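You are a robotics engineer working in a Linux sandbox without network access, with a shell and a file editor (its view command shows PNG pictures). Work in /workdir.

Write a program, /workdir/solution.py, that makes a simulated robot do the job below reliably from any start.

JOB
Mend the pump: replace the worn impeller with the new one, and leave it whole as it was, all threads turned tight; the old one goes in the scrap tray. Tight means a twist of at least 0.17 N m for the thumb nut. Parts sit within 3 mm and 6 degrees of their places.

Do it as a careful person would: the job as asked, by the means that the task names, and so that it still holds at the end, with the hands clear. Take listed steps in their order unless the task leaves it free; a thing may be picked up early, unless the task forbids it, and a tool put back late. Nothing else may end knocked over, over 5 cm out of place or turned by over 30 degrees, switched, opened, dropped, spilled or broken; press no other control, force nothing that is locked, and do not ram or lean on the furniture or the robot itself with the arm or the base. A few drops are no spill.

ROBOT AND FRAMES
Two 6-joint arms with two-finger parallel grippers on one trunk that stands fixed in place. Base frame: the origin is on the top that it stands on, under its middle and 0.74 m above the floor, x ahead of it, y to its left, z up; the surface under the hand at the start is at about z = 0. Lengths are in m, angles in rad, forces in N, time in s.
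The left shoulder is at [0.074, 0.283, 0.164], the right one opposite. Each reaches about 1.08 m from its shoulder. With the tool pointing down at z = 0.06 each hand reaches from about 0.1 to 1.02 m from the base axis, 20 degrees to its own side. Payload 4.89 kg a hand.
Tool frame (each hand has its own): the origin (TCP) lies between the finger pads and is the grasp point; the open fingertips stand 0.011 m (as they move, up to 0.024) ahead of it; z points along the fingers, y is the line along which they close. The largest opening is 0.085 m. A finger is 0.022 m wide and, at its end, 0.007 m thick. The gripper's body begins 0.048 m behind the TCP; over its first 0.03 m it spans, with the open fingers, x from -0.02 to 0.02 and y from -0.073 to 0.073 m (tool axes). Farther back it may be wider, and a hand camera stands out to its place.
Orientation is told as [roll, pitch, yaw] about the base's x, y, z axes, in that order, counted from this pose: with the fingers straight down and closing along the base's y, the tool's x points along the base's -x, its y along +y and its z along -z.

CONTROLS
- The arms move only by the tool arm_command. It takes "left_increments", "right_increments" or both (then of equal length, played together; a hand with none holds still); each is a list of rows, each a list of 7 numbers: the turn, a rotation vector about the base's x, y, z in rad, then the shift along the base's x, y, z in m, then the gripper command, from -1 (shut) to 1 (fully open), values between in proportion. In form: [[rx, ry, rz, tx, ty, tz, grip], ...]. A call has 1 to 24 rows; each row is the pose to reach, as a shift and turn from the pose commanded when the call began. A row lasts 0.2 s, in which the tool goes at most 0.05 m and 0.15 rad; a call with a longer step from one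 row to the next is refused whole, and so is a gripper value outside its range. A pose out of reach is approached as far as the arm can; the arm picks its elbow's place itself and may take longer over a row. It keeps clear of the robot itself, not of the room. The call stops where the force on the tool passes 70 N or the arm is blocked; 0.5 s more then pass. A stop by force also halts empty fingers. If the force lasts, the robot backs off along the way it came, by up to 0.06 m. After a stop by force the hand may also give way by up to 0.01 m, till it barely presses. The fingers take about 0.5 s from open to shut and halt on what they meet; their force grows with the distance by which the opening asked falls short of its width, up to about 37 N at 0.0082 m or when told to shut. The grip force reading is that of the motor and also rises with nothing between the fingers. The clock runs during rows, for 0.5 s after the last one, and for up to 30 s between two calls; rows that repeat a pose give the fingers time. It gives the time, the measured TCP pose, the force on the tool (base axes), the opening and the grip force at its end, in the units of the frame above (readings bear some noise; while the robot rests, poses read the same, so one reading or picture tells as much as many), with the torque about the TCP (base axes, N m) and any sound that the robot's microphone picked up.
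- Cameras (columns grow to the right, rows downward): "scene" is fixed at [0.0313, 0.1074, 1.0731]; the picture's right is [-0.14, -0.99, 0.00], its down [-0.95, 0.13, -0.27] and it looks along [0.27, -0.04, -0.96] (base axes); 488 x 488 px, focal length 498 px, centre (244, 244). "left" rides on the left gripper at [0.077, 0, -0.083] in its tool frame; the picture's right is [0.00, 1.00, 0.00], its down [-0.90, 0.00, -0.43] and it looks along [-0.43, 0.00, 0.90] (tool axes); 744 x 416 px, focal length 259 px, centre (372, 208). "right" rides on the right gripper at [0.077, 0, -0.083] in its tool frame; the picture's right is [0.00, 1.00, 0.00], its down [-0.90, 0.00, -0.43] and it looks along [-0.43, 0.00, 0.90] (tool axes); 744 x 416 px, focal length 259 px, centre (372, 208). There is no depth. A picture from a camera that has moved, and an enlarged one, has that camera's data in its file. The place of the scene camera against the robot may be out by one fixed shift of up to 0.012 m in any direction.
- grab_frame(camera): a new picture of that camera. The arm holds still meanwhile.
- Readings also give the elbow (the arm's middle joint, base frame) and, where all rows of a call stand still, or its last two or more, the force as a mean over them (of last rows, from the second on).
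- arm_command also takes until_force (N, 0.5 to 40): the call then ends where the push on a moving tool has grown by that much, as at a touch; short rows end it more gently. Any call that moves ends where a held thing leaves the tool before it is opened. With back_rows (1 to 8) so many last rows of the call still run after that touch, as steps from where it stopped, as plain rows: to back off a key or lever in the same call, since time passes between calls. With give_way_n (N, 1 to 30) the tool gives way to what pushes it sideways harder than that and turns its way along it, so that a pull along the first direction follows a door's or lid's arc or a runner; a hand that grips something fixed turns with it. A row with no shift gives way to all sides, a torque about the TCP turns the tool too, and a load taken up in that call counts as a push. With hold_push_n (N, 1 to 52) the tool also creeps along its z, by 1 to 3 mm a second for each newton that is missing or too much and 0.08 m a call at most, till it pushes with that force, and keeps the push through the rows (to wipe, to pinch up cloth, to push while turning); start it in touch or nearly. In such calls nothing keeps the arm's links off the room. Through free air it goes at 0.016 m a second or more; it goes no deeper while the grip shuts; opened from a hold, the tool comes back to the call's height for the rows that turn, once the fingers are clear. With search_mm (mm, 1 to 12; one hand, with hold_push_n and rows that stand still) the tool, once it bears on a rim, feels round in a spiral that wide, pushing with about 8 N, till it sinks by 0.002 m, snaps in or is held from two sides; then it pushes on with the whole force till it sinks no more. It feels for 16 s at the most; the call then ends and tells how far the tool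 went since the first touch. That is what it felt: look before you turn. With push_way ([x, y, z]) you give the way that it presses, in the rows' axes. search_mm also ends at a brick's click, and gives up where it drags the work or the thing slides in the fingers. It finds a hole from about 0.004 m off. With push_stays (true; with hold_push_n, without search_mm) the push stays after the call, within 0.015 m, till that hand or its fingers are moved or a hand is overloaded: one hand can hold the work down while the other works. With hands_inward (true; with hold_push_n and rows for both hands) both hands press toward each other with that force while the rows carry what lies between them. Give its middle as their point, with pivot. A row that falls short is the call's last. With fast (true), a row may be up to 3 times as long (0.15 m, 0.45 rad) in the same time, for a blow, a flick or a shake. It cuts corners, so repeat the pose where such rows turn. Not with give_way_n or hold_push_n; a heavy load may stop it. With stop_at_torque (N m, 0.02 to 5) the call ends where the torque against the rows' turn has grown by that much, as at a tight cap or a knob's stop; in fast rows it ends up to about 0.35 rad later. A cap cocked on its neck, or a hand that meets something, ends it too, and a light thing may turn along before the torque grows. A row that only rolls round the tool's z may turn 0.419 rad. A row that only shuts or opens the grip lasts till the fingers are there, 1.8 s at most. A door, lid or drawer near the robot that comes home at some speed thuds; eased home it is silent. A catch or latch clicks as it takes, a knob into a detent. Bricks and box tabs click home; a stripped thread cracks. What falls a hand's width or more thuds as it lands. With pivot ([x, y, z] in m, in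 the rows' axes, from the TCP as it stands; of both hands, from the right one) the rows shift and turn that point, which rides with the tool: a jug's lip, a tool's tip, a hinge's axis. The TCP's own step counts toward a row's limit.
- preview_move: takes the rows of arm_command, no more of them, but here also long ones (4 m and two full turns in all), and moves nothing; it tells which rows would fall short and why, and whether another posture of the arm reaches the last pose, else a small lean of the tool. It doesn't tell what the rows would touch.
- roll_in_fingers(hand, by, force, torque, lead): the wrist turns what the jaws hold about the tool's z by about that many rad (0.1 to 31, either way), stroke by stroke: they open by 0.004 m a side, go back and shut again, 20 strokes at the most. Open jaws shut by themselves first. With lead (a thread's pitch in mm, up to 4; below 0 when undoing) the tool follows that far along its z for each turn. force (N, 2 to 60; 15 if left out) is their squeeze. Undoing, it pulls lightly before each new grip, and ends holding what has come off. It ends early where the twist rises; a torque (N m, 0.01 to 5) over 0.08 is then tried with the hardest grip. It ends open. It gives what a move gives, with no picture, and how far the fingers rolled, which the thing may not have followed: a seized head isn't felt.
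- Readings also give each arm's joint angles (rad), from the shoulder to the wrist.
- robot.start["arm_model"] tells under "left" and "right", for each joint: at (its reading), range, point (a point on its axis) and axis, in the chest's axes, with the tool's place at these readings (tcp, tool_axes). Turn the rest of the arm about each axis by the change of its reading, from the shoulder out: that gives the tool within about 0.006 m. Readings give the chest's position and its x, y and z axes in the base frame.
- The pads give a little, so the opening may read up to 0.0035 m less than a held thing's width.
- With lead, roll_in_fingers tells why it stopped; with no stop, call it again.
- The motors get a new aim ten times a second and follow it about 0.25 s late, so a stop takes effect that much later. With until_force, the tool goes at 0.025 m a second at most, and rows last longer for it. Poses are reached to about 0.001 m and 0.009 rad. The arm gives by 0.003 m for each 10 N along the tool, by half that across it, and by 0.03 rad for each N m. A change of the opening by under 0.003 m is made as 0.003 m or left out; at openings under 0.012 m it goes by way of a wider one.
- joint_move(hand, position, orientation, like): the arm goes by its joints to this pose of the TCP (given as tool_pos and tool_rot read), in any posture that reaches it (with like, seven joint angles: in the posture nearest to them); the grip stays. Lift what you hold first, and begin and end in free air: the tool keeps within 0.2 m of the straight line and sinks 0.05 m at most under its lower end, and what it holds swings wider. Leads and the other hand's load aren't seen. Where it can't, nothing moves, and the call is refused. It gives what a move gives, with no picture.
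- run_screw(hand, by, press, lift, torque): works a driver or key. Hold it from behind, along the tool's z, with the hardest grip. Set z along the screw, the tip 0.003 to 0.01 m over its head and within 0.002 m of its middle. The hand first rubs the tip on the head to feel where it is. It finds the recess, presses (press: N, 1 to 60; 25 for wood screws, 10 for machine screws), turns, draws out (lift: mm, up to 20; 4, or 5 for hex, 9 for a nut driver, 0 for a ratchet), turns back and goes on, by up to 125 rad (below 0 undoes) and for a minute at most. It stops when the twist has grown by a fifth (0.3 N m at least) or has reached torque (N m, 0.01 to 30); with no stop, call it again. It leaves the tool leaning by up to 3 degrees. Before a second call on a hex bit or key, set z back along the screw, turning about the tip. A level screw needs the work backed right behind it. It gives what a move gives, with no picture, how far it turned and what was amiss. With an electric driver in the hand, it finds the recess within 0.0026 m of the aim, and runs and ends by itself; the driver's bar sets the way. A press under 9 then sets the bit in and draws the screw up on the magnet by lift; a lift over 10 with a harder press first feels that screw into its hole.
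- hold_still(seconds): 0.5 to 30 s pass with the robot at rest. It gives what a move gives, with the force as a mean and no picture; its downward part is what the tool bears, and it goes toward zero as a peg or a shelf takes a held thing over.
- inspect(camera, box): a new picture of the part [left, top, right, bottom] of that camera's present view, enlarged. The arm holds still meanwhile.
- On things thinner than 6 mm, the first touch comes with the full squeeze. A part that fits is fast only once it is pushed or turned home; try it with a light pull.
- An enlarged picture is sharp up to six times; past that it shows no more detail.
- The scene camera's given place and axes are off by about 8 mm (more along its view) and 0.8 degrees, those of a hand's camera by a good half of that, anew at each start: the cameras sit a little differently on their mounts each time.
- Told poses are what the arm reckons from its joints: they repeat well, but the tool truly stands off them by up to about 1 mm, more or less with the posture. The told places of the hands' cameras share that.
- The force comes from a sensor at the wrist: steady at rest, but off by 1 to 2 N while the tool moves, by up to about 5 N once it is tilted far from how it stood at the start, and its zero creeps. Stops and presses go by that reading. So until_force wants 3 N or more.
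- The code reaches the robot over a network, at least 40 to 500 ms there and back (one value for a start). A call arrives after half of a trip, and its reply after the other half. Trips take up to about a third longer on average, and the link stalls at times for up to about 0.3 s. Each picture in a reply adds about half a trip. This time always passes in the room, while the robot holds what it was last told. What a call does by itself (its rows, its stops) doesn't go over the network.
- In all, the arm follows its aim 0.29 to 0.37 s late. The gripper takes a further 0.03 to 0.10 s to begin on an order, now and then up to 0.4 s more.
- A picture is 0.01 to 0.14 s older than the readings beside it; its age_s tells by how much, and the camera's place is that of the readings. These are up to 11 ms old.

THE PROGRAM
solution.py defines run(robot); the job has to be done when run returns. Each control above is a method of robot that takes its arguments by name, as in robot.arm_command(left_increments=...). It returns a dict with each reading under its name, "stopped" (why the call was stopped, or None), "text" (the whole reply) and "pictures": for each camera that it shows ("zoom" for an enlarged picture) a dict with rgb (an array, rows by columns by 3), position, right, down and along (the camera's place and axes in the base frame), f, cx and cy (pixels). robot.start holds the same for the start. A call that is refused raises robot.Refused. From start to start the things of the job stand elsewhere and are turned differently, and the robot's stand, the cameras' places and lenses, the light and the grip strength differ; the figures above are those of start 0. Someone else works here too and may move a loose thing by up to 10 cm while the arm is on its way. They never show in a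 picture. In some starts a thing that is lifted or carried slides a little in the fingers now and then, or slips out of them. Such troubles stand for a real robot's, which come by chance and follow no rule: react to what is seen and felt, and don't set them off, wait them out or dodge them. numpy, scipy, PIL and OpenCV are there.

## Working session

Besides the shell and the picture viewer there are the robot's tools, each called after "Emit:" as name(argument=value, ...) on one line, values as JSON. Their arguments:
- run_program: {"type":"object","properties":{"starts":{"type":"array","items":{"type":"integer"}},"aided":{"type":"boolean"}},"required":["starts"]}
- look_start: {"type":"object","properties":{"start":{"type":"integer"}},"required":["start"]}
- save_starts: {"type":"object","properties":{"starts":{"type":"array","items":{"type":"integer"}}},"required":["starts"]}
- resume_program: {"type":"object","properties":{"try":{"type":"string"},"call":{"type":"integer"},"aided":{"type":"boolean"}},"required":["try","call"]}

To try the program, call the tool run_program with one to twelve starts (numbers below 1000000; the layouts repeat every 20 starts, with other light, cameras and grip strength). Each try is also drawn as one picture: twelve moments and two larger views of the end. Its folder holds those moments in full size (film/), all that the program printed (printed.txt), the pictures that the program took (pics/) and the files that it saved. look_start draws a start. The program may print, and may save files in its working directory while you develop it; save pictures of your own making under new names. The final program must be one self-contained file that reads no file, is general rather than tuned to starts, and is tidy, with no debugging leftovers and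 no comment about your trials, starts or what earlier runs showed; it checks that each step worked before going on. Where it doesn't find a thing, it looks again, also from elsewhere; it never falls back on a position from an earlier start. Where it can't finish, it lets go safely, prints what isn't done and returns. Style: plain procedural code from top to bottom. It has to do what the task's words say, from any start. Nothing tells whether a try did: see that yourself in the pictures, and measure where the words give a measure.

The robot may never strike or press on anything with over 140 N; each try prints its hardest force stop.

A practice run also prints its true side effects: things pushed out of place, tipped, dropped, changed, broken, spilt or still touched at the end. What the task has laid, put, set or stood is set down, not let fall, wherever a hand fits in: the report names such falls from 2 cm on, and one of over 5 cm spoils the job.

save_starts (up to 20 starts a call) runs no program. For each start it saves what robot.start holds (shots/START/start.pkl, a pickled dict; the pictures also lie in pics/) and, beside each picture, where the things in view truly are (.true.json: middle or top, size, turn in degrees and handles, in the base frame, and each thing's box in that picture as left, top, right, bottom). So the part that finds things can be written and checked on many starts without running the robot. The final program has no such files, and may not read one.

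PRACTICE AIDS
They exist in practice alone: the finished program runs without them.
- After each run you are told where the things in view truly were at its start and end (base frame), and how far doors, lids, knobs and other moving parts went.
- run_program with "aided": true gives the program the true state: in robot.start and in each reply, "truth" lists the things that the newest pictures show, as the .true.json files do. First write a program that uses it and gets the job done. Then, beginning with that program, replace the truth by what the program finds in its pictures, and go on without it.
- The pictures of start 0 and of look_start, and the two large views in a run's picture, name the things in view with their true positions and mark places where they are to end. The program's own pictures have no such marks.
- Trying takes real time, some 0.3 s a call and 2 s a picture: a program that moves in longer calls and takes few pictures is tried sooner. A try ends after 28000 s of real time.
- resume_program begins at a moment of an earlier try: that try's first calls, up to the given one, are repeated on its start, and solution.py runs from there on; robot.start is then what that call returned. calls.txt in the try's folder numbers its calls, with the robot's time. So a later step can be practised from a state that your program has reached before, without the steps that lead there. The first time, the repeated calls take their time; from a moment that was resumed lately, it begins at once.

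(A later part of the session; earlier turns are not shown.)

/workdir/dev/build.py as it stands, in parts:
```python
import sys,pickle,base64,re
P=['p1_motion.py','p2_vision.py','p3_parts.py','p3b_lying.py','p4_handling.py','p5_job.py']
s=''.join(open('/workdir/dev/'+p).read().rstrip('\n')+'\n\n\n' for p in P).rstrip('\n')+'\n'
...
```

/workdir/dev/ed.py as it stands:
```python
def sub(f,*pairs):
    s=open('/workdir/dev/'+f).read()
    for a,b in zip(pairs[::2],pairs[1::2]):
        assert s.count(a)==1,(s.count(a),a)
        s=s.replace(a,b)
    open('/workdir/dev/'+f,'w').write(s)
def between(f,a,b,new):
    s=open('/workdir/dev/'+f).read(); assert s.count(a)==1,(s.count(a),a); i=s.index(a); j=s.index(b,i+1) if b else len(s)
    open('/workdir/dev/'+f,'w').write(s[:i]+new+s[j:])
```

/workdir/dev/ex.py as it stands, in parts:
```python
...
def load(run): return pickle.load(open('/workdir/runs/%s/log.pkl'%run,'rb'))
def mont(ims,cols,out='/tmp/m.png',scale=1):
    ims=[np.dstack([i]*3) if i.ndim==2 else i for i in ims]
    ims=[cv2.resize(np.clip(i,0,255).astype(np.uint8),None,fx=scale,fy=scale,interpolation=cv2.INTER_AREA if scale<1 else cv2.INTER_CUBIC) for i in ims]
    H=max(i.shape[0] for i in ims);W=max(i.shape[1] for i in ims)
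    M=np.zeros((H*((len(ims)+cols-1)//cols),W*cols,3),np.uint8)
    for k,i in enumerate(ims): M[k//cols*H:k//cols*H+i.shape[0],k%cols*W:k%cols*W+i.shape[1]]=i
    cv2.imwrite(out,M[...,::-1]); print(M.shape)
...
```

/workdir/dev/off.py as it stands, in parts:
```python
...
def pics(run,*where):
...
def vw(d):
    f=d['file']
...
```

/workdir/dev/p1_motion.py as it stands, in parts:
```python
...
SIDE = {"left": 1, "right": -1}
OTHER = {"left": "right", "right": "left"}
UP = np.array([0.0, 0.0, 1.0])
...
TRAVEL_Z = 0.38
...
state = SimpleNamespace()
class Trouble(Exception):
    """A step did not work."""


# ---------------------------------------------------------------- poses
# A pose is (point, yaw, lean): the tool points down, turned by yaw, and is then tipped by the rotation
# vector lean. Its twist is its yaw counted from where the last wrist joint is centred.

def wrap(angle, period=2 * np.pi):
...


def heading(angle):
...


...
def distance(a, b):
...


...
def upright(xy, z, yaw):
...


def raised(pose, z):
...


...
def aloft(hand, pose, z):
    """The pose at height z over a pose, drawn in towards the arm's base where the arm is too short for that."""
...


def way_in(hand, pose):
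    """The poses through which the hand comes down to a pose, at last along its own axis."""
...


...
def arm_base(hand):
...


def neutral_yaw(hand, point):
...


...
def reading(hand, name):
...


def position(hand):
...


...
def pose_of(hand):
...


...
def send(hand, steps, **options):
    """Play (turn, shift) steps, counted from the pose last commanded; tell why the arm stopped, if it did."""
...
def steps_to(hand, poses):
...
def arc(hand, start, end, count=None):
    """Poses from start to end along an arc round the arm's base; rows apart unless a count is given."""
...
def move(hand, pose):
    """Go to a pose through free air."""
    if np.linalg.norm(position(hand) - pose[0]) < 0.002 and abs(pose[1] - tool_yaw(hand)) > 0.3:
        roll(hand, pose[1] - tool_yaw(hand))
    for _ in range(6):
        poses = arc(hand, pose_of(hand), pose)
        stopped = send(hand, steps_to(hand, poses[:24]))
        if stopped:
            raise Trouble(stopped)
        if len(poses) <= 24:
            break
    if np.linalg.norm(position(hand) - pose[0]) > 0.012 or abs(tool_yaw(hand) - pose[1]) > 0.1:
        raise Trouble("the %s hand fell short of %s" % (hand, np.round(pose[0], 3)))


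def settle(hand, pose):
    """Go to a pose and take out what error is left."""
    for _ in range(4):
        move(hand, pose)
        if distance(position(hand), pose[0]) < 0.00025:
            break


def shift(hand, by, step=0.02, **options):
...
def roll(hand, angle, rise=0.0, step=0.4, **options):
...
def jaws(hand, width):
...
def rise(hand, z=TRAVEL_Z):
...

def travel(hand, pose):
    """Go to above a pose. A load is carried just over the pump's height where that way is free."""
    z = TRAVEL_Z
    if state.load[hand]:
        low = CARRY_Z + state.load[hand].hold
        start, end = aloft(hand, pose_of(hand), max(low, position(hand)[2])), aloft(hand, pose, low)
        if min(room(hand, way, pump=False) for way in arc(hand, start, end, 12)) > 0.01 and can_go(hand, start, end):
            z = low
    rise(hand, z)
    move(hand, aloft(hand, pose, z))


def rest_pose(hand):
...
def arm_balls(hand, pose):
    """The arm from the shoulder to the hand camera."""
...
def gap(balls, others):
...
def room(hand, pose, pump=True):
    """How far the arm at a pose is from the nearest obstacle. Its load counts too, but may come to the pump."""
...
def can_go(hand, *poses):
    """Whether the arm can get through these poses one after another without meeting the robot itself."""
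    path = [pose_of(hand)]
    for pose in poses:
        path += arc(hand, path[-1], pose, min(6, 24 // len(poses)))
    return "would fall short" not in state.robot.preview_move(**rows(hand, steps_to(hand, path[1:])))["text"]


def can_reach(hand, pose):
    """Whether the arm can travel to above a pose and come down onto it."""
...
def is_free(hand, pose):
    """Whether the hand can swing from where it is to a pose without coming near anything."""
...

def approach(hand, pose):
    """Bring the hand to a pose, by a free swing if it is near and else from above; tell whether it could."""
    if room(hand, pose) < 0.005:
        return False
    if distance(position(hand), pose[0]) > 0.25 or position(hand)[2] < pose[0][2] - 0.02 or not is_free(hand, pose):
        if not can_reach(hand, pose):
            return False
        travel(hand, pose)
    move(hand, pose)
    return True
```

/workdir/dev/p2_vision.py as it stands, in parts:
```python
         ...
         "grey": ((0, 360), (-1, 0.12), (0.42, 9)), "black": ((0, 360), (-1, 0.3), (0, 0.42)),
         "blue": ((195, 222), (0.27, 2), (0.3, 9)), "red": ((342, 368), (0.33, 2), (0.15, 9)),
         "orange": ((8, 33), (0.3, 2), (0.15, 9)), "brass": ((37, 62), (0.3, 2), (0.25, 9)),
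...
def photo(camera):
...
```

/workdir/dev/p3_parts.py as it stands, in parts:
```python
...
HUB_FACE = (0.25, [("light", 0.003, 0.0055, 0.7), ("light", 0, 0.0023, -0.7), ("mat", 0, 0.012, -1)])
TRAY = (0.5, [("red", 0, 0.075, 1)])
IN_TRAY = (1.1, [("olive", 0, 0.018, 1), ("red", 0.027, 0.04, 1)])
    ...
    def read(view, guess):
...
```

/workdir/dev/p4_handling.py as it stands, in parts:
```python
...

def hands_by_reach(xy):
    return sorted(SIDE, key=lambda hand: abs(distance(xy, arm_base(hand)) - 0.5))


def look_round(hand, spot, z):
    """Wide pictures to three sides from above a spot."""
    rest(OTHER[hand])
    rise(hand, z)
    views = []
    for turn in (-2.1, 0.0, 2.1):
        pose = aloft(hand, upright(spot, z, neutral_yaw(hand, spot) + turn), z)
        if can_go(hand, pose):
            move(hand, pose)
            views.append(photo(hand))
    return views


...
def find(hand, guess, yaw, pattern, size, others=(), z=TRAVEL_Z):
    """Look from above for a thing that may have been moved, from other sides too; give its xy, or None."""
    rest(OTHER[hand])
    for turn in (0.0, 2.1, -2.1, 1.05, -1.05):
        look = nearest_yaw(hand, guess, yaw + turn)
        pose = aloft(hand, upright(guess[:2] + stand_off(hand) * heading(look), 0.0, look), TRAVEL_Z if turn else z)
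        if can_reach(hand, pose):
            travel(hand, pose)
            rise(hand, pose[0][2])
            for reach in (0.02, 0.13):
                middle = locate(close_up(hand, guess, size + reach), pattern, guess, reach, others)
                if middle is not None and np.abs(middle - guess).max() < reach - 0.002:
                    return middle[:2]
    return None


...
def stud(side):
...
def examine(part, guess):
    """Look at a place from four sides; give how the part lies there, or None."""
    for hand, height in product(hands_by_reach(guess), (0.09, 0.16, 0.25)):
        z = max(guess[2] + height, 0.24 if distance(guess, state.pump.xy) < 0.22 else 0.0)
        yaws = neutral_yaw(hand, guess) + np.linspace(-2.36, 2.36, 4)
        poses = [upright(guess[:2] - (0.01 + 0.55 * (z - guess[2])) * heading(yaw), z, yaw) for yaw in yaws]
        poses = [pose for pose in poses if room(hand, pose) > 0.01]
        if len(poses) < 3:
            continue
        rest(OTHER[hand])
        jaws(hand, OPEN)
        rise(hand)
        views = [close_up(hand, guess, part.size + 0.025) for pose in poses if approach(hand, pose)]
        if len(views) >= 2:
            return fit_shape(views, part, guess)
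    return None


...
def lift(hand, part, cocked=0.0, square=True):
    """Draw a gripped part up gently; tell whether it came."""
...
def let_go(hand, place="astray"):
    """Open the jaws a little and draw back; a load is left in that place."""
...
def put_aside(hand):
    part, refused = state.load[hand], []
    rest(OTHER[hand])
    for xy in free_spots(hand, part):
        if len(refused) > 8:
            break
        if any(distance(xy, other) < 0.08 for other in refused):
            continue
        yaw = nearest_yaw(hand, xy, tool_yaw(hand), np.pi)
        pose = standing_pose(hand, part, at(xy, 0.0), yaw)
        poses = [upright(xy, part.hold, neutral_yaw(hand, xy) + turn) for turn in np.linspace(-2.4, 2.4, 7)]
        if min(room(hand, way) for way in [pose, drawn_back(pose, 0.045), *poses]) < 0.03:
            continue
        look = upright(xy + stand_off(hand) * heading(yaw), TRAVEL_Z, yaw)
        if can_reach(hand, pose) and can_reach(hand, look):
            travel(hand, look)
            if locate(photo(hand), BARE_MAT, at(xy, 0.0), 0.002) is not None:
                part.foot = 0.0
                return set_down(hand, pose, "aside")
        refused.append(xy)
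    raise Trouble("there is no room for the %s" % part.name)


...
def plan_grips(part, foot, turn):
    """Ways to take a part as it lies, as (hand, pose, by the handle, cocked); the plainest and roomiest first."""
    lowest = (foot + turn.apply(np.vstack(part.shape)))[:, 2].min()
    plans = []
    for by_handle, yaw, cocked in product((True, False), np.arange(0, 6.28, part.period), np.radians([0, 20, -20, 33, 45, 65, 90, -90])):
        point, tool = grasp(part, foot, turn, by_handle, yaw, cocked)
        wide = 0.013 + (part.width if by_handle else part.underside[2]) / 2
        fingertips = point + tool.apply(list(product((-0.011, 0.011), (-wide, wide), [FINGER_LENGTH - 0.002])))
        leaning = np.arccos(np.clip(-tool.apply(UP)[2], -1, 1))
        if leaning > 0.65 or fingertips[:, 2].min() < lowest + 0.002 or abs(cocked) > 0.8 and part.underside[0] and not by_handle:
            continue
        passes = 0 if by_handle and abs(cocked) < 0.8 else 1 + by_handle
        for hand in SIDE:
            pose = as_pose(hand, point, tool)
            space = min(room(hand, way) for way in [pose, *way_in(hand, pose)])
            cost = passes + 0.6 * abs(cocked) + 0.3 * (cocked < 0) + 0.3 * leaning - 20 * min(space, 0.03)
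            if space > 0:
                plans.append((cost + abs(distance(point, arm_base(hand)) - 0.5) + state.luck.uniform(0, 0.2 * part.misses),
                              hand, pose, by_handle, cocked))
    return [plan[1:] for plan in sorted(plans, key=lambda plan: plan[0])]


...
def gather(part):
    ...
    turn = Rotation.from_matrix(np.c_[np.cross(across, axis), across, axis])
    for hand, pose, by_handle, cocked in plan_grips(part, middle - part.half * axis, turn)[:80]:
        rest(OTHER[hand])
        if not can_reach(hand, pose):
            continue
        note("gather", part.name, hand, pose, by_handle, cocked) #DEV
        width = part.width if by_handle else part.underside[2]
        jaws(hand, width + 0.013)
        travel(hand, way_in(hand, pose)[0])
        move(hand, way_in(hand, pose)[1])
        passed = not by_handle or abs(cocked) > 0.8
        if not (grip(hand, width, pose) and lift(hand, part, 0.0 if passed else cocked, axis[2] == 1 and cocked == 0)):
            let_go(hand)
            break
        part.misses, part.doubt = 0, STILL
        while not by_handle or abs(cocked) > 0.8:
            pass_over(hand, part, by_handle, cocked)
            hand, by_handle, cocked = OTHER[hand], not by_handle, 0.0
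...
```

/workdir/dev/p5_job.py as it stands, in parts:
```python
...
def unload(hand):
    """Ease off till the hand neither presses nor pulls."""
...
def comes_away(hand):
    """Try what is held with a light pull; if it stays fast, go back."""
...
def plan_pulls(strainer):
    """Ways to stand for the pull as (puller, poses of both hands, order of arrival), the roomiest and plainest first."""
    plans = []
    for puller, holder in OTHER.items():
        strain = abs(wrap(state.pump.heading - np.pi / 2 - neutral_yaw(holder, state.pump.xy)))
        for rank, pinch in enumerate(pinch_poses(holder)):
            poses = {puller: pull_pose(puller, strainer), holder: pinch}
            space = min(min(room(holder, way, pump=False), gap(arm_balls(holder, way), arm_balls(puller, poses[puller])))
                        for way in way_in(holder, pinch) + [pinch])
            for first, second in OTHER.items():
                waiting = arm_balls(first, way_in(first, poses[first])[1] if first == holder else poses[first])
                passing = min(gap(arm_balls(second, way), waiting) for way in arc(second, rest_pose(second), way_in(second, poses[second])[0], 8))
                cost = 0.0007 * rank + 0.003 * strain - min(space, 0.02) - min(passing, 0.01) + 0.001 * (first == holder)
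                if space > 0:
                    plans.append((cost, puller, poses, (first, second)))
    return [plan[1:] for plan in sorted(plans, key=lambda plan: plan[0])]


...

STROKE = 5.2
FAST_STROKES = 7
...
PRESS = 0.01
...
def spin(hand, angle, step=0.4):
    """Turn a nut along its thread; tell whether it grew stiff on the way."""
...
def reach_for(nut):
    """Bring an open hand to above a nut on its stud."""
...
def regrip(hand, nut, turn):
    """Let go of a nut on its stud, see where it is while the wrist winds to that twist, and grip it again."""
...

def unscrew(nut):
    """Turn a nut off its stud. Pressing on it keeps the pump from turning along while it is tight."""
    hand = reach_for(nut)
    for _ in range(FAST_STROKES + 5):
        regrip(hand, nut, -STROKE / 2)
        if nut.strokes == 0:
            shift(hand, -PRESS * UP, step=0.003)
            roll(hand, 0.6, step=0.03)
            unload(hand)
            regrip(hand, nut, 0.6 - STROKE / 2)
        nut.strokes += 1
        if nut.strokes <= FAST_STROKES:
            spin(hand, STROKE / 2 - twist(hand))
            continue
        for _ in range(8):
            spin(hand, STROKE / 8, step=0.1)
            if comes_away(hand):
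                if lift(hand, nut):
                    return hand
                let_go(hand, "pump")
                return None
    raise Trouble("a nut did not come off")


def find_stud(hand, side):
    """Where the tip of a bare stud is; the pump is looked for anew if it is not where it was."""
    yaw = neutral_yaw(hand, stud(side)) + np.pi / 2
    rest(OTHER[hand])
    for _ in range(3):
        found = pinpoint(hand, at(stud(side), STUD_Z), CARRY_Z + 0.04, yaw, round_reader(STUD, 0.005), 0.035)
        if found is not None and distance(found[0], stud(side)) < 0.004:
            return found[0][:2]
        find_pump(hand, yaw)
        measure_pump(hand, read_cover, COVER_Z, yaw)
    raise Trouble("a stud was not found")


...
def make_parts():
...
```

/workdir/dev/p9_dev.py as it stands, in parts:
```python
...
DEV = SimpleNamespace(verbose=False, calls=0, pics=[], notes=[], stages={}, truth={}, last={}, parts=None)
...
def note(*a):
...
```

```bash
cd /workdir/runs; grep -n "=====\|^Trouble\|HEARD\|STOPPED" 026_start0/notes.txt | cut -c1-150; awk '/undo the first/,/lift off the cover/' 026_start0/notes.txt | grep "spin\|try\|pinpoint\|TRUE\|Trouble\|=====" | cut -c1-130 | head -90
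```

```text
1:   0    0.0 ===== find the things
9:  31   50.9 ===== take off the strainer
35:  96  164.1 HEARD pop
39: 117  199.7 ===== measure the pump
88: 189  310.9 ===== undo the first nut
100: 238  390.9 STOPPED stopped in row 2 (right hand): the torque grew by the amount asked; the commanded pose is now the measured one
105: 254  412.7 STOPPED stopped in row 2 (right hand): the torque grew by the amount asked; the commanded pose is now the measured one
175: 439  699.5 ===== undo the second nut
189: 486  772.0 STOPPED stopped in row 2 (right hand): the torque grew by the amount asked; the commanded pose is now the measured one
194: 502  793.5 STOPPED stopped in row 2 (right hand): the torque grew by the amount asked; the commanded pose is now the measured one
199: 515  810.7 STOPPED stopped in row 2 (right hand): the torque grew by the amount asked; the commanded pose is now the measured one
204: 528  828.0 STOPPED stopped in row 2 (right hand): the torque grew by the amount asked; the commanded pose is now the measured one
209: 541  845.4 STOPPED stopped in row 2 (right hand): the torque grew by the amount asked; the commanded pose is now the measured one
327:Trouble: a nut did not come off.
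342: 816 1286.3 ===== lift off the cover
353: 849 1341.9 ===== put the worn impeller in the scrap tray
388:Trouble: the left hand fell short of [ 0.216 -0.245  0.38 ].
408:Trouble: there is no room for the worn impeller.
428:Trouble: there is no room for the worn impeller.
448:Trouble: there is no room for the worn impeller.
468:Trouble: there is no room for the worn impeller.
479: 946 1446.0 HEARD thud
480: 947 1447.5 STOPPED stopped in row 1 (left hand): the arm was blocked (arm near the other arm); the commanded pose is now the measured one
 189  310.9 ===== undo the first nut
 202  336.9 pinpoint [0.2071 0.0634 0.153 ] [64.858  65.8542]
 211  347.9 pinpoint [0.193  0.0306 0.1804] [0. 0.]
 232  381.9 pinpoint [0.1931 0.0305 0.1803] [0. 0.]
 238  392.1 spin 4.601 [0.1928 0.0304 0.1938] (-0.1 -0.5 1.3) 0.15 0.0224 stopped in row 2 (right hand): the torque grew by the am
 246  400.6 pinpoint [0.1932 0.0303 0.1801] [0. 0.]
 254  413.9 spin 5.204 [0.1928 0.0302 0.1943] (0.4 -0.1 0) 0.13 0.0224 stopped in row 2 (right hand): the torque grew by the amoun
 262  422.5 pinpoint [0.1929 0.0301 0.1803] [0. 0.]
 270  438.4 spin 5.206 [0.1924 0.0302 0.1953] (0.4 0.2 0.2) 0 0.0224 
 278  447.0 pinpoint [0.1923 0.03   0.1807] [0. 0.]
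 286  463.2 spin 5.205 [0.1925 0.03   0.1947] (0.7 0.4 -0.2) 0.03 0.0224 
 294  472.8 pinpoint [0.1925 0.0298 0.1816] [0. 0.]
 299  483.9 spin 5.205 [0.1924 0.0298 0.1968] (0.4 0 0.2) -0.02 0.0221 
 307  492.4 pinpoint [0.1923 0.0299 0.182 ] [0. 0.]
 315  509.5 spin 5.208 [0.1927 0.03   0.1971] (0.1 0.4 0.5) -0.01 0.0224 
 319  512.7       TRUE thumb nut (0.193 0.03 0.17) 10 0
 323  518.0 pinpoint [0.1923 0.0297 0.1826] [0. 0.]
 328  529.3 spin 5.2 [0.1922 0.0299 0.1984] (0.3 0.2 0.4) -0.03 0.0224 
 336  537.9 pinpoint [0.1921 0.0298 0.1835] [0. 0.]
 344  551.4 spin 0.65 [0.1921 0.0298 0.1979] (0.7 -0.5 2.5) -0.02 0.0224 
 345  552.6 try 2.5 -5.7 0.1979
 347  556.3 spin 0.65 [0.1921 0.0297 0.198 ] (0.2 -1 2.9) 0 0.0224 
 348  557.6 try 2.9 -5.6 0.198
 350  561.4 spin 0.65 [0.1921 0.0296 0.1981] (0.2 -0.5 3) -0.01 0.0224 
 351  562.7 try 3 -5.3 0.1981
 353  566.8 spin 0.65 [0.1921 0.0296 0.1982] (0.3 -0.5 2.7) -0.02 0.0224 
 354  568.2 try 2.7 -5.7 0.1982
 356  572.0 spin 0.65 [0.1922 0.0296 0.1982] (0.5 0.3 0.3) 0 0.0224 
 357  573.3 try 0.3 -5.6 0.1983
 359  577.0 spin 0.65 [0.1923 0.0296 0.1983] (0.2 0.1 -0.2) -0.02 0.0224 
 360  578.3 try -0.2 -5.9 0.1983
 362  582.2 spin 0.65 [0.1922 0.0297 0.1985] (0.2 -0.2 -0.1) 0 0.0224 
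 363  583.5 try -0.1 -6.1 0.1985
 365  587.7 spin 0.65 [0.1922 0.0297 0.1986] (0.1 -0.1 0.4) -0.01 0.0224 
 366  589.0 try 0.4 -5.6 0.1986
 375  598.7 pinpoint [0.1921 0.0296 0.1841] [0. 0.]
 383  612.5 spin 0.65 [0.1921 0.0295 0.1986] (0.2 0.2 0.1) -0.01 0.0224 
 384  613.8 try 0.1 -8.2 0.1986
 386  617.5 spin 0.65 [0.192  0.0295 0.1987] (-0.2 0 0.5) -0.01 0.0224 
 387  618.9 try 0.5 -8.3 0.1987
 389  622.8 spin 0.65 [0.192  0.0295 0.1988] (0.2 0.3 0.4) -0.02 0.0224 
 390  624.1 try 0.4 -9 0.1988
 392  627.9 spin 0.65 [0.192  0.0293 0.1989] (0.6 0.3 0.2) -0.01 0.0224 
 393  629.2 try 0.2 -8.8 0.1989
 395  632.9 spin 0.65 [0.1921 0.0293 0.199 ] (0.3 -0.1 0.4) -0.02 0.0224 
 396  634.2 try 0.4 -8.4 0.199
 398  638.1 spin 0.65 [0.1922 0.0293 0.1991] (0.3 0.4 0.3) -0.01 0.0224 
 399  639.3 try 0.3 -8.4 0.1991
 401  643.1 spin 0.65 [0.1924 0.0293 0.1991] (0.4 0.4 0.4) -0.01 0.0224 
 402  644.5 try 0.4 -8.4 0.1991
 404  648.3 spin 0.65 [0.1924 0.0294 0.1992] (0.1 0.5 0.2) 0 0.0224 
 405  649.5 try 0.2 -8.4 0.1992
 414  659.6 pinpoint [0.1921 0.0294 0.1846] [0. 0.]
 422  673.3 spin 0.65 [0.192  0.0298 0.1982] (0.4 0 0.4) 0.01 0.0224 
 423  674.6 try 0.4 -8.7 0.1983
 425  678.9 spin 0.65 [0.1919 0.0297 0.1983] (0.5 0.1 0.8) 0.02 0.0224 
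 426  680.2 try 0.8 -0.5 0.2017
 439  699.5 ===== undo the second nut
 445  712.6       TRUE thumb nut (0.382 -0.06 0.013) -94 0
 448  715.8       TRUE thumb nut (0.221 0.096 0.167) -114 0
 452  721.3 pinpoint [0.2067 0.0622 0.153 ] [64.891  66.3787]
 461  732.1 pinpoint [0.2211 0.0955 0.1799] [0. 0.]
 481  764.3 pinpoint [0.2207 0.0959 0.1803] [0. 0.]
 486  773.2 spin 4.599 [0.2206 0.096  0.1948] (0.3 -0.2 0.3) 0.17 0.0224 stopped in row 2 (right hand): the torque grew by the amo
 494  781.8 pinpoint [0.2209 0.0959 0.1801] [0. 0.]
 502  794.6 spin 5.197 [0.2209 0.0957 0.1949] (0.6 0 0.6) 0.16 0.0224 stopped in row 2 (right hand): the torque grew by the amount
 510  803.2 pinpoint [0.2208 0.0962 0.1799] [0. 0.]
 515  811.9 spin 5.201 [0.2209 0.0962 0.1939] (-0.4 0.3 0.2) 0.09 0.0224 stopped in row 2 (right hand): the torque grew by the amo
 523  820.4 pinpoint [0.2208 0.0961 0.1801] [0. 0.]
 528  829.2 spin 5.2 [0.2208 0.0962 0.1941] (0.4 0.7 0) 0.08 0.0224 stopped in row 2 (right hand): the torque grew by the amount
 536  837.9 pinpoint [0.2209 0.0961 0.1801] [0. 0.]
 541  846.7 spin 5.207 [0.2209 0.0962 0.1942] (0.8 0 -0.1) 0.06 0.0227 stopped in row 2 (right hand): the torque grew by the amoun
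 549  855.4 pinpoint [0.2207 0.0962 0.1802] [0. 0.]
 557  872.1 spin 5.194 [0.2209 0.0965 0.1944] (0.3 -0.1 0.4) -0.03 0.0227 
 565  880.7 pinpoint [0.2209 0.0965 0.1806] [0. 0.]
 573  896.8 spin 5.196 [0.2213 0.0967 0.1955] (-0.1 0.6 0.1) -0.01 0.0224 
 581  905.6 pinpoint [0.2213 0.0965 0.1813] [0. 0.]
 589  919.1 spin 0.65 [0.2205 0.0975 0.1964] (0.3 0.1 0.4) -0.02 0.0224 
 590  920.4 try 0.4 -5.5 0.1964
 592  924.2 spin 0.65 [0.2201 0.0968 0.1965] (-3.4 -0.4 0.4) 0 0.0224 
 593  925.5 try 0.4 -4.5 0.1965
 595  930.0 spin 0.65 [0.2204 0.0968 0.1966] (-0.8 -3.8 0.7) 0 0.0224 
 596  931.4 try 0.7 -5.3 0.1966
 598  935.9 spin 0.65 [0.2212 0.0971 0.1968] (-0.7 -4.2 0.7) 0 0.0224 
 599  937.2 try 0.7 -3.7 0.1968
 601  942.2 spin 0.65 [0.2217 0.097  0.1968] (2.8 -1.6 0.1) -0.01 0.0224 
 602  943.6 try 0.1 -4.3 0.1969
 604  947.5 spin 0.65 [0.2219 0.0978 0.1969] (4 0.5 0.4) -0.04 0.0224 
 605  948.8 try 0.4 -4.1 0.197
 607  952.5 spin 0.65 [0.2217 0.098  0.1972] (1.7 3.6 0.6) -0.01 0.0224 
```

```bash
cd /workdir/runs; awk '/put the worn/,/Trouble: there is no room/' 026_start0/notes.txt | grep -v '^    \|^  File' | cut -c1-210 | head -40; echo; awk '/lift off the cover/,/put the worn/' 026_start3/notes.txt | tail -5; awk '/put the cover back/,/^Trouble/' 026_start3/notes.txt | grep -v '^    \|^  File' | cut -c1-170 | head -50
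```

```text
 849 1341.9 ===== put the worn impeller in the scrap tray
 852 1348.4 preview left hand would fall short: row 16, 17, 18 (row 16: the arm would meet the other arm; short by 0.022 m and 0.0 rad; no clear posture reaches the last pose from here; it d
 857 1356.2       TRUE pump cover (0.501 -0.28 0.009) -111 0
 857 1356.2 locate FLANGE 0.9641 [0.2099 0.0649 0.129 ]
 860 1359.4 locate GASKET 0.4306 [0.2087 0.0657 0.15  ]
 860 1359.4 locate POST 0.2894 [0.2218 0.0995 0.15  ]
 860 1359.4 locate POST 0.1795 [0.1963 0.0327 0.15  ]
 864 1364.7 locate GASKET 0.3949 [0.2087 0.0653 0.15  ]
 864 1364.7 locate POST 0.15 [0.2208 0.0981 0.15  ]
 864 1364.7 locate POST 0.2703 [0.1956 0.0315 0.15  ]
 864 1364.7 pinpoint [0.2087 0.0655 0.1496] [69.1424 69.2657]
 864 1364.7 pump [0.2087 0.0655] -110.8
 874 1385.8 grip [0.2084 0.0653 0.176 ] 0.0141
 876 1388.6 preview left hand would fall short: row 16, 17, 18 (row 16: the arm would meet the other arm; short by 0.022 m and 0.0 rad; no clear posture reaches the last pose from here; it d
 882 1395.8 locate TRAY 0.5678 [ 0.2576 -0.1742  0.008 ]
 883 1395.8 locate TRAY 0.5751 [ 0.26   -0.1706  0.008 ]
 887 1399.9 locate TRAY 0.4338 [ 0.2606 -0.165   0.008 ]
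 888 1399.9 locate TRAY 0.4651 [ 0.2636 -0.1658  0.008 ]
 893 1408.3 locate TRAY 0.275 [ 0.261  -0.1698  0.008 ]
 894 1408.3 locate TRAY 0.2791 [ 0.2612 -0.169   0.008 ]
Traceback (most recent call last):
<run_path>.Trouble: the left hand fell short of [ 0.216 -0.245  0.38 ]
Trouble: the left hand fell short of [ 0.216 -0.245  0.38 ].
 900 1420.4 preview left hand would fall short: row 1, 2, 3, 4, 5, 6 (row 1: the arm would meet the other arm; short by 0.02 m and 0.0 rad; another posture of the arm reaches the last pose)
 901 1420.4 preview left hand would fall short: row 1, 2, 3, 4, 5, 6, 7, 8, 9, 10, 11, 12, 13, 14, 15, 16, 17, 18 (row 1: the arm would meet the other arm; short by 0.02 m and 0.0 rad; anoth
 902 1420.4 preview left hand would fall short: row 1, 2, 3, 4, 5, 6 (row 1: the arm would meet the other arm; short by 0.02 m and 0.0 rad; another posture of the arm reaches the last pose)
 903 1420.4 preview left hand would fall short: row 1, 2, 3, 4, 5, 6 (row 1: the arm would meet the other arm; short by 0.02 m and 0.0 rad; another posture of the arm reaches the last pose)
 904 1420.4 preview left hand would fall short: row 1, 2, 3, 4, 5, 6, 7 (row 1: the arm would meet the other arm; short by 0.02 m and 0.0 rad; another posture of the arm reaches the last pos
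 905 1420.4 preview left hand would fall short: row 1, 2, 3, 4, 5, 6 (row 1: the arm would meet the other arm; short by 0.02 m and 0.0 rad; another posture of the arm reaches the last pose)
 906 1420.4 preview left hand would fall short: row 1, 2, 3, 4, 5, 6 (row 1: the arm would meet the other arm; short by 0.02 m and 0.0 rad; another posture of the arm reaches the last pose)
 907 1420.4 preview left hand would fall short: row 1, 2, 3, 4, 5, 6, 7 (row 1: the arm would meet the other arm; short by 0.02 m and 0.0 rad; another posture of the arm reaches the last pos
 908 1420.4 preview left hand would fall short: row 1, 2, 3, 4, 5, 6 (row 1: the arm would meet the other arm; short by 0.02 m and 0.0 rad; another posture of the arm reaches the last pose)
Traceback (most recent call last):
<run_path>.Trouble: there is no room for the worn impeller
Not done: put the worn impeller in the scrap tray; fit the new impeller; put the cover back; tighten the second nut; tighten the first nut; snap the strainer on; clear the hands.
 936 1420.4 preview left hand would fall short: row 1, 2, 3, 4, 5, 6 (row 1: the arm would meet the other arm; short by 0.02 m and 0.0 rad; another posture of the arm reaches the last pose)
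 937 1420.4 preview left hand would fall short: row 1, 2, 3, 4, 5, 6, 7, 8, 9, 10, 11, 12, 13, 14, 15, 16, 17, 18 (row 1: the arm would meet the other arm; short by 0.02 m and 0.0 rad; anoth
 938 1420.4 preview left hand would fall short: row 1, 2, 3, 4, 5, 6 (row 1: the arm would meet the other arm; short by 0.02 m and 0.0 rad; another posture of the arm reaches the last pose)
 939 1420.4 preview left hand would fall short: row 1, 2, 3, 4, 5, 6 (row 1: the arm would meet the other arm; short by 0.02 m and 0.0 rad; another posture of the arm reaches the last pose)
 940 1420.4 preview left hand would fall short: row 1, 2, 3, 4, 5, 6, 7 (row 1: the arm would meet the other arm; short by 0.02 m and 0.0 rad; another posture of the arm reaches the last pos

 561  738.2 pump [ 0.5786 -0.1081] 171.5
 571  756.7 grip [ 0.5791 -0.1085  0.1803] 0.0282
 578  765.0 locate BARE_MAT 1 [ 0.3972 -0.4828  0.    ]
 582  771.5 down cover [ 0.4005 -0.4801  0.029 ]
 584  774.2 ===== put the worn impeller in the scrap tray
 703  947.8 ===== put the cover back
 709  954.9       TRUE new impeller (0.578 -0.108 0.149) -168 0
 709  954.9 locate COVER_PLATE 0.862 [ 0.3996 -0.4795  0.002 ]
 712  957.9       TRUE pump cover (0.38 -0.553 0.009) -180 0
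 712  957.9 cover -0 [ 0.3856 -0.4915  0.002 ] 0
 716  962.1 cover -0 [ 0.3856 -0.4915  0.002 ] 0
 720  967.3 cover -0 [ 0.3856 -0.4915  0.002 ] 0
 724  971.6 cover -0 [ 0.3856 -0.4915  0.002 ] 0
 728  975.5 cover -0 [ 0.3856 -0.4915  0.002 ] 0
 732  980.0 cover -0 [ 0.3856 -0.4915  0.002 ] 0
 736  985.0 cover -0 [ 0.3856 -0.4915  0.002 ] 0
 740  989.3 cover 0.005786 [ 0.4127 -0.4923  0.002 ] 69.09
 753 1004.7 likely cover 0.6234 [ 0.38  -0.555  0.011]
 753 1004.7 likely cover 0.2173 [ 0.525 -0.18   0.159]
 768 1028.0 shape cover (-0.02081 -0.418) [ 0.5301 -0.2339  0.1254] [-0.2187  0.9518  0.2149]
 783 1054.7 likely cover 0.1828 [ 0.47  -0.33   0.011]
 797 1075.9 shape cover (-0.05757 -0.2506) [ 0.5062 -0.3172  0.038 ] [-0.0785 -0.7907 -0.6071]
 797 1075.9 likely cover 0.1486 [ 0.535 -0.52   0.011]
 812 1106.0 shape cover (0.7477 -0.08088) [ 0.5517 -0.524   0.005 ] [-0.0516 -0.1561  0.9864]
 826 1128.9 likely cover 0.1512 [ 0.67  -0.475  0.011]
 841 1155.3 shape cover (0.9879 0.6941) [ 0.6345 -0.4624  0.0379] [-0.1467  0.1373 -0.9796]
 841 1155.3 likely cover 0.08634 [0.745 0.185 0.011]
 857 1189.5 shape cover (-0.7928 -0.7509) [0.7973 0.205  0.0282] [-0.5984  0.7966 -0.0858]
 871 1214.0 likely cover 0.07395 [ 0.605 -0.29   0.011]
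 884 1231.1 likely cover 0.07893 [ 0.605 -0.285  0.011]
 897 1253.2 likely cover 0.063 [ 0.605 -0.285  0.011]
 910 1270.3 likely cover 0.07217 [ 0.605 -0.285  0.011]
Traceback (most recent call last):
<run_path>.Trouble: the cover was not found
Trouble: the cover was not found.
Not done: put the cover back; tighten the second nut; tighten the first nut; snap the strainer on; clear the hands.
END 1629 2490.1 2304
```

```bash
cd /workdir/dev; cat > t25.py <<'E'
from off import *
def restore(run,at_):
    st=pickle.load(open('/workdir/runs/%s/log.pkl'%run,'rb'))['stages']; k=[k for k in st if k.startswith(at_)][0]
    sv=pickle.loads(st[k][1]); state.parts=make_parts(); state.strainer=state.parts[0]; state.load=dict.fromkeys(SIDE)
    vars(state).update(sv['state'])
    for p,v in zip(state.parts,sv['parts']): vars(p).update(v)
if __name__=='__main__':
  restore('026_start3','put the cover')
  g=np.array([0.38,-0.555,0.011])
  print(state.leaflet)
  for h in (0.09,0.16,0.25):
    z=g[2]+h; yaws=neutral_yaw('right',g)+np.linspace(-2.36,2.36,4)
    print([round(room('right',upright(g[:2]-(0.01+0.55*h)*heading(y),z,y)),3) for y in yaws])
  for hand,p in (('left',(0.216,-0.245,0.38)),('left',(0.257,-0.187,0.04)),('right',(0.2686,0.3432,0.0477)),('right',(0.185,0.305,0.05))):
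    p=np.array(p); print(hand,p,[round(gap(arm_balls(hand,upright(p,p[2],neutral_yaw(hand,p)+t)),arm_balls(OTHER[hand],rest_pose(OTHER[hand]))),3) for t in np.linspace(-2.6,2.6,9)])
  ims=[vw(d).raw for d in pics('026_start0') if 882<=d['call']<=894]
  mont(ims,3,scale=0.55)
E
python3 t25.py; cd ../runs; for f in 026_start*/notes.txt; do awk '/undo the first/,/lift off the cover/' $f | awk '/=====/{if(n)printf "%d ",n; n=0} /spin 0.65/{n++}'; done; echo; grep -h "locate TRAY" 02[56]_start*/notes.txt | awk '{printf "%s ",$5}'
```

```text
[[ 0.40115208 -0.34360543  0.        ]
 [ 0.39699642  0.07637401  0.        ]
 [ 0.24465974 -0.34515391  0.265     ]
 [ 0.24050408  0.07482553  0.265     ]
 [ 0.20816153 -0.34551505  0.        ]
 [ 0.20400587  0.07446439  0.        ]]
[np.float64(0.023), np.float64(0.027), np.float64(-0.001), np.float64(0.002)]
[np.float64(0.03), np.float64(0.038), np.float64(-0.01), np.float64(-0.004)]
[np.float64(0.036), np.float64(0.056), np.float64(-0.011), np.float64(-0.008)]
left [ 0.216 -0.245  0.38 ] [np.float64(0.02), np.float64(0.03), np.float64(0.03), np.float64(0.015), np.float64(0.011), np.float64(-0.013), np.float64(-0.039), np.float64(-0.024), np.float64(0.014)]
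left [ 0.257 -0.187  0.04 ] [np.float64(0.07), np.float64(0.07), np.float64(0.07), np.float64(0.07), np.float64(0.07), np.float64(0.058), np.float64(0.013), np.float64(0.003), np.float64(0.028)]
right [0.2686 0.3432 0.0477] [np.float64(0.016), np.float64(0.016), np.float64(-0.022), np.float64(-0.029), np.float64(0.005), np.float64(0.016), np.float64(0.016), np.float64(0.016), np.float64(0.016)]
right [0.185 0.305 0.05 ] [np.float64(-0.049), np.float64(-0.049), np.float64(-0.052), np.float64(-0.049), np.float64(-0.049), np.float64(-0.049), np.float64(-0.049), np.float64(-0.049), np.float64(-0.049)]
(458, 1227, 3)
18 42 3 3 3 3 3 2 3 3 18 3 3 3 3 3 3 3 8 3 3 3 7 3 
0.7321 0.6393 0.6404 0.6087 0.3802 0.3542 0.3844 0.4151 0.8987 0.5166 0.7618 0.5076 0.4997 0.4427 0.4502 0.9131 0.3742 0.3663 0.6427 0.6185 0.3893 0.422 0.5592 0.5725 0.3377 0.3634 0.205 0.2137 0.6436 0.3956 0.4019 0.6342 0.6217 0.6083 0.5679 0.5678 0.5751 0.4338 0.4651 0.275 0.2791 0.3872 0.3989 0.3756 0.4077 0.9002 0.744 0.4535 0.4608 0.3951 0.3892 0.9032 0.4415 0.4504 0.3068 0.3073 0.781 0.6388 0.3647 0.3825 0.6201 0.6444 0.3787 0.3891 0.5336 0.5666 0.3614 0.364 0.2077 0.2246 0.6594 0.3921 0.4004 0.6256 0.6363 0.6347 0.6429 
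```

View /tmp/m.png

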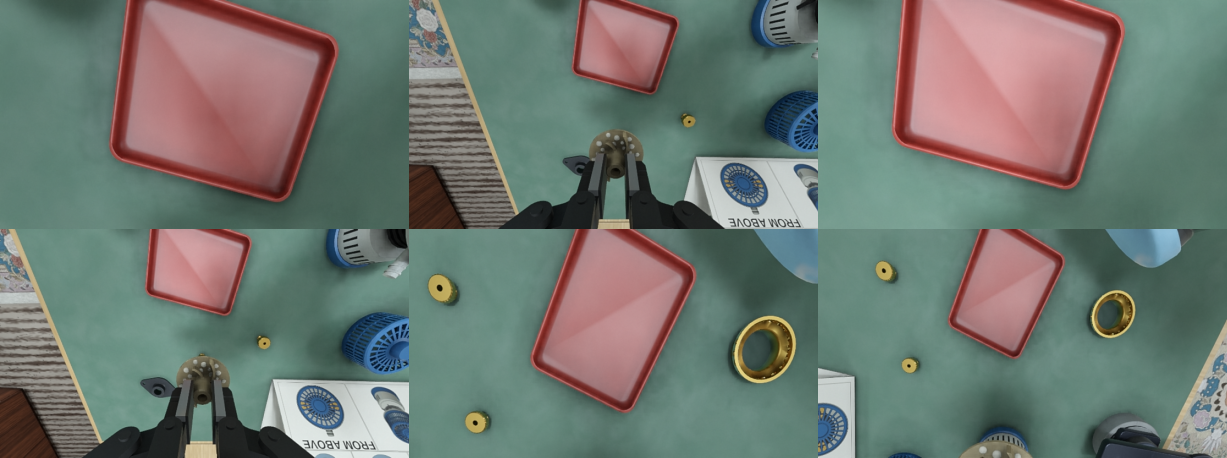

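```bash
cd /workdir/dev; python3 - <<'E'
from ed import *
sub('p1_motion.py',
'''    """A step did not work."""
''','''    """A step did not work."""


class OutOfReach(Trouble):
    """A hand did not get where it was sent."""
''',
'''    """Go to a pose through free air."""
    if np.linalg''','''    """Go to a pose through free air; a hand that doesn't get there goes back."""
    start = pose_of(hand)
    if np.linalg''',
'''        raise Trouble("the %s hand fell short''','''        send(hand, steps_to(hand, arc(hand, pose_of(hand), start)[:24]))
        raise OutOfReach("the %s hand fell short''',
'''    path = [pose_of(hand)]
    for pose in poses:
''','''    other_arm = arm_balls(OTHER[hand], pose_of(OTHER[hand]))[:12]
    if any(gap(arm_balls(hand, pose), other_arm) < 0 for pose in poses[-2:]):
        return False
    path = [pose_of(hand)]
    for pose in poses:
''')
between('p1_motion.py','def approach',None,'''def approach(hand, pose):
    """Bring the hand to a pose, by a free swing if it is near and else from above; tell whether it could."""
    near = distance(position(hand), pose[0]) < 0.25 and position(hand)[2] > min(pose[0][2], TRAVEL_Z) - 0.02
    if room(hand, pose) < 0.005:
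        return False
    try:
        if not (near and is_free(hand, pose)):
            if not can_reach(hand, pose):
                return False
            travel(hand, pose)
            rise(hand, pose[0][2])
        move(hand, pose)
    except OutOfReach:
        return False
    return True
''')
sub('p2_vision.py','"red": ((342, 368), (0.33, 2), (0.15, 9))','"red": ((338, 368), (0.16, 2), (0.15, 9))')
sub('p3_parts.py','TRAY = (0.5, [("red", 0, 0.075, 1)])','TRAY = (0.3, [("red", 0, 0.075, 1), ("mat", 0, 0.075, -1)])')
sub('p4_handling.py',
'''    return sorted(SIDE, key=lambda hand: abs(distance(xy, arm_base(hand)) - 0.5))
''','''    return sorted(SIDE, key=lambda hand: strain(hand, xy))
''',
'''def hands_by_reach(xy):''','''def strain(hand, xy):
    """How badly a place suits a hand: best is half a metre from its arm's base and well away from the other's."""
    return abs(distance(xy, arm_base(hand)) - 0.5) + 3 * max(0.35 - distance(xy, arm_base(OTHER[hand])), 0.0)


def hands_by_reach(xy):''',
'''    views = []
    for turn in (-2.1, 0.0, 2.1):
        pose = aloft(hand, upright(spot, z, neutral_yaw(hand, spot) + turn), z)
        if can_go(hand, pose):
            move(hand, pose)
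            views.append(photo(hand))
    return views
''','''    poses = [aloft(hand, upright(spot, z, neutral_yaw(hand, spot) + turn), z) for turn in (-2.1, 0.0, 2.1)]
    return [photo(hand) for pose in poses if can_go(hand, pose) and swing(hand, pose)]
''',
'''        if can_reach(hand, pose):
            travel(hand, pose)
            rise(hand, pose[0][2])
            for reach''','''        if approach(hand, pose):
            for reach''',
'''        yaws = neutral_yaw(hand, guess) + np.linspace(-2.36, 2.36, 4)
''','''        yaws = neutral_yaw(hand, guess) + np.linspace(-2.36, 2.36, 13)
''',
'''        if len(poses) < 3:
            continue
''','''        if len(poses) < 4:
            continue
        poses = [poses[k] for k in np.linspace(0, len(poses) - 1, 4).round().astype(int)]
''',
'''cost + abs(distance(point, arm_base(hand)) - 0.5) + state''','''cost + strain(hand, point) + state''')
between('p1_motion.py','def approach',None,'''def swing(hand, pose):
    """Try to move to a pose; tell whether the hand got there."""
    try:
        move(hand, pose)
    except OutOfReach:
        return False
    return True


def approach(hand, pose):
    """Bring the hand to a pose, by a free swing if it is near and else from above; tell whether it got there."""
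    near = distance(position(hand), pose[0]) < 0.25 and position(hand)[2] > pose[0][2] - 0.02
    if room(hand, pose) < 0.005:
        return False
    if near and is_free(hand, pose):
        return swing(hand, pose)
    return can_reach(hand, pose) and travel(hand, pose) and swing(hand, pose)
''')
sub('p1_motion.py',
'''    """Go to above a pose. A load is carried just over the pump's height where that way is free."""''',
'''    """Try to go to above a pose. A load is carried just over the pump's height where that way is free."""''',
'''    move(hand, aloft(hand, pose, z))
''','''    return swing(hand, aloft(hand, pose, z))
''')
s=open('p1_motion.py').read()
i=s.index('def swing'); j=s.index('def approach'); sw=s[i:j]; s=s[:i]+s[j:]; k=s.index('def settle'); open('p1_motion.py','w').write(s[:k]+sw+s[k:])
sub('p4_handling.py',
'''    travel(hand, pose)
    move(hand, raised(pose, pose[0][2] + 0.024))
    if feel_to''','''    if not approach(hand, raised(pose, pose[0][2] + 0.024)):
        raise Trouble("the %s could not be brought to its place" % state.load[hand].name)
    if feel_to''',
'''        if can_reach(hand, pose) and can_reach(hand, look):
            travel(hand, look)
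            if locate''','''        if can_reach(hand, pose) and can_reach(hand, look) and travel(hand, look):
            if locate''',
'''        if not can_reach(hand, pose):
            continue
        note("gather"''','''        if not (can_reach(hand, pose) and travel(hand, way_in(hand, pose)[0])):
            continue
        note("gather"''',
'''        travel(hand, way_in(hand, pose)[0])
        move(hand, way_in''','''        move(hand, way_in''')
sub('p5_job.py','STROKE = 5.2','STROKE = 5.0',
'''        strain = abs(wrap(state.pump.heading - np.pi / 2''','''        wound = abs(wrap(state.pump.heading - np.pi / 2''','0.003 * strain','0.003 * wound')
between('p5_job.py','def unscrew','def find_stud','''def unscrew(nut):
    """Turn a nut off its stud. Pressing on it keeps the pump from turning along while it is tight."""
    hand, stiff = reach_for(nut), nut.strokes == 0
    for _ in range(FAST_STROKES + 10):
        regrip(hand, nut, -STROKE / 2)
        if stiff:
            shift(hand, -PRESS * UP, step=0.003)
            roll(hand, 1.3, step=0.055)
            unload(hand)
            stiff = False
        elif nut.strokes < FAST_STROKES:
            stiff = spin(hand, STROKE)
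            nut.strokes += not stiff
        elif any(turn_and_try(hand) for _ in range(8)):
            if lift(hand, nut):
                return hand
            let_go(hand, "pump")
            return None
    raise Trouble("a nut did not come off")


''')
sub('p5_job.py','def unscrew','''def turn_and_try(hand):
    spin(hand, STROKE / 8, step=0.1)
    return comes_away(hand)


def unscrew''')
E
cat > x4.py <<'E'

plain_move, plain_stage = move, stage
DEV.todo, DEV.now = None, None
def stage(steps, count):
    if DEV.todo is None:
        DEV.rng = np.random.default_rng(int(abs(state.robot.start["pictures"]["scene"]["rgb"].astype(float).sum())) % 100000)
        names = ["take off the strainer", "undo the first nut", "lift off the cover", "put the worn", "fit the new", "put the cover", "tighten the first", "snap the"]
        DEV.todo = list(DEV.rng.choice(names, 3, replace=False, p=np.array([1, .5, 1.3, 1.7, 1.7, 1.3, .5, 1]) / 9))
        print("Trouble plan:", DEV.todo)
    DEV.now = any(steps[count][0].startswith(n) for n in DEV.todo)
    plain_stage(steps, count)
def move(hand, pose):
    part = state.load[hand]
    if DEV.now and part and distance(position(hand), pose[0]) > 0.08:
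        DEV.now = False
        way = arc(hand, pose_of(hand), pose, 10)[DEV.rng.integers(0, 10)]
        plain_move(hand, way)
        note("DROP", part.name, position(hand))
        state.robot.arm_command(**{hand + "_increments": [[0, 0, 0, 0, 0, 0, float(min(1, (reading(hand, "opening") + 0.012) / 0.0425 - 1))]]})
        jaws(hand, 0.0)
    plain_move(hand, pose)
E
grep -n "travel(" p*.py; python3 build.py extra=x4.py
```

```text
p1_motion.py:260:def travel(hand, pose):
p1_motion.py:375:    return can_reach(hand, pose) and travel(hand, pose) and swing(hand, pose)
p4_handling.py:330:        if can_reach(hand, pose) and can_reach(hand, look) and travel(hand, look):
p4_handling.py:411:        if not (can_reach(hand, pose) and travel(hand, way_in(hand, pose)[0])):
1898 lines
```

```bash
cd /workdir/dev; python3 - <<'E'
from ed import *
sub('p4_handling.py','if not approach(hand, raised(pose, pose[0][2] + 0.024)):','if not (travel(hand, pose) and swing(hand, raised(pose, pose[0][2] + 0.024))):')
sub('p1_motion.py','''    near = distance(position(hand), pose[0]) < 0.25 and position(hand)[2] > pose[0][2] - 0.02
''','''    above = position(hand)[2] - pose[0][2]
    near = above > -0.02 and distance(position(hand), pose[0]) < (0.25 if above < 0.08 else 0.1)
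''')
E
python3 build.py extra=x4.py
```

```text
1899 lines
```

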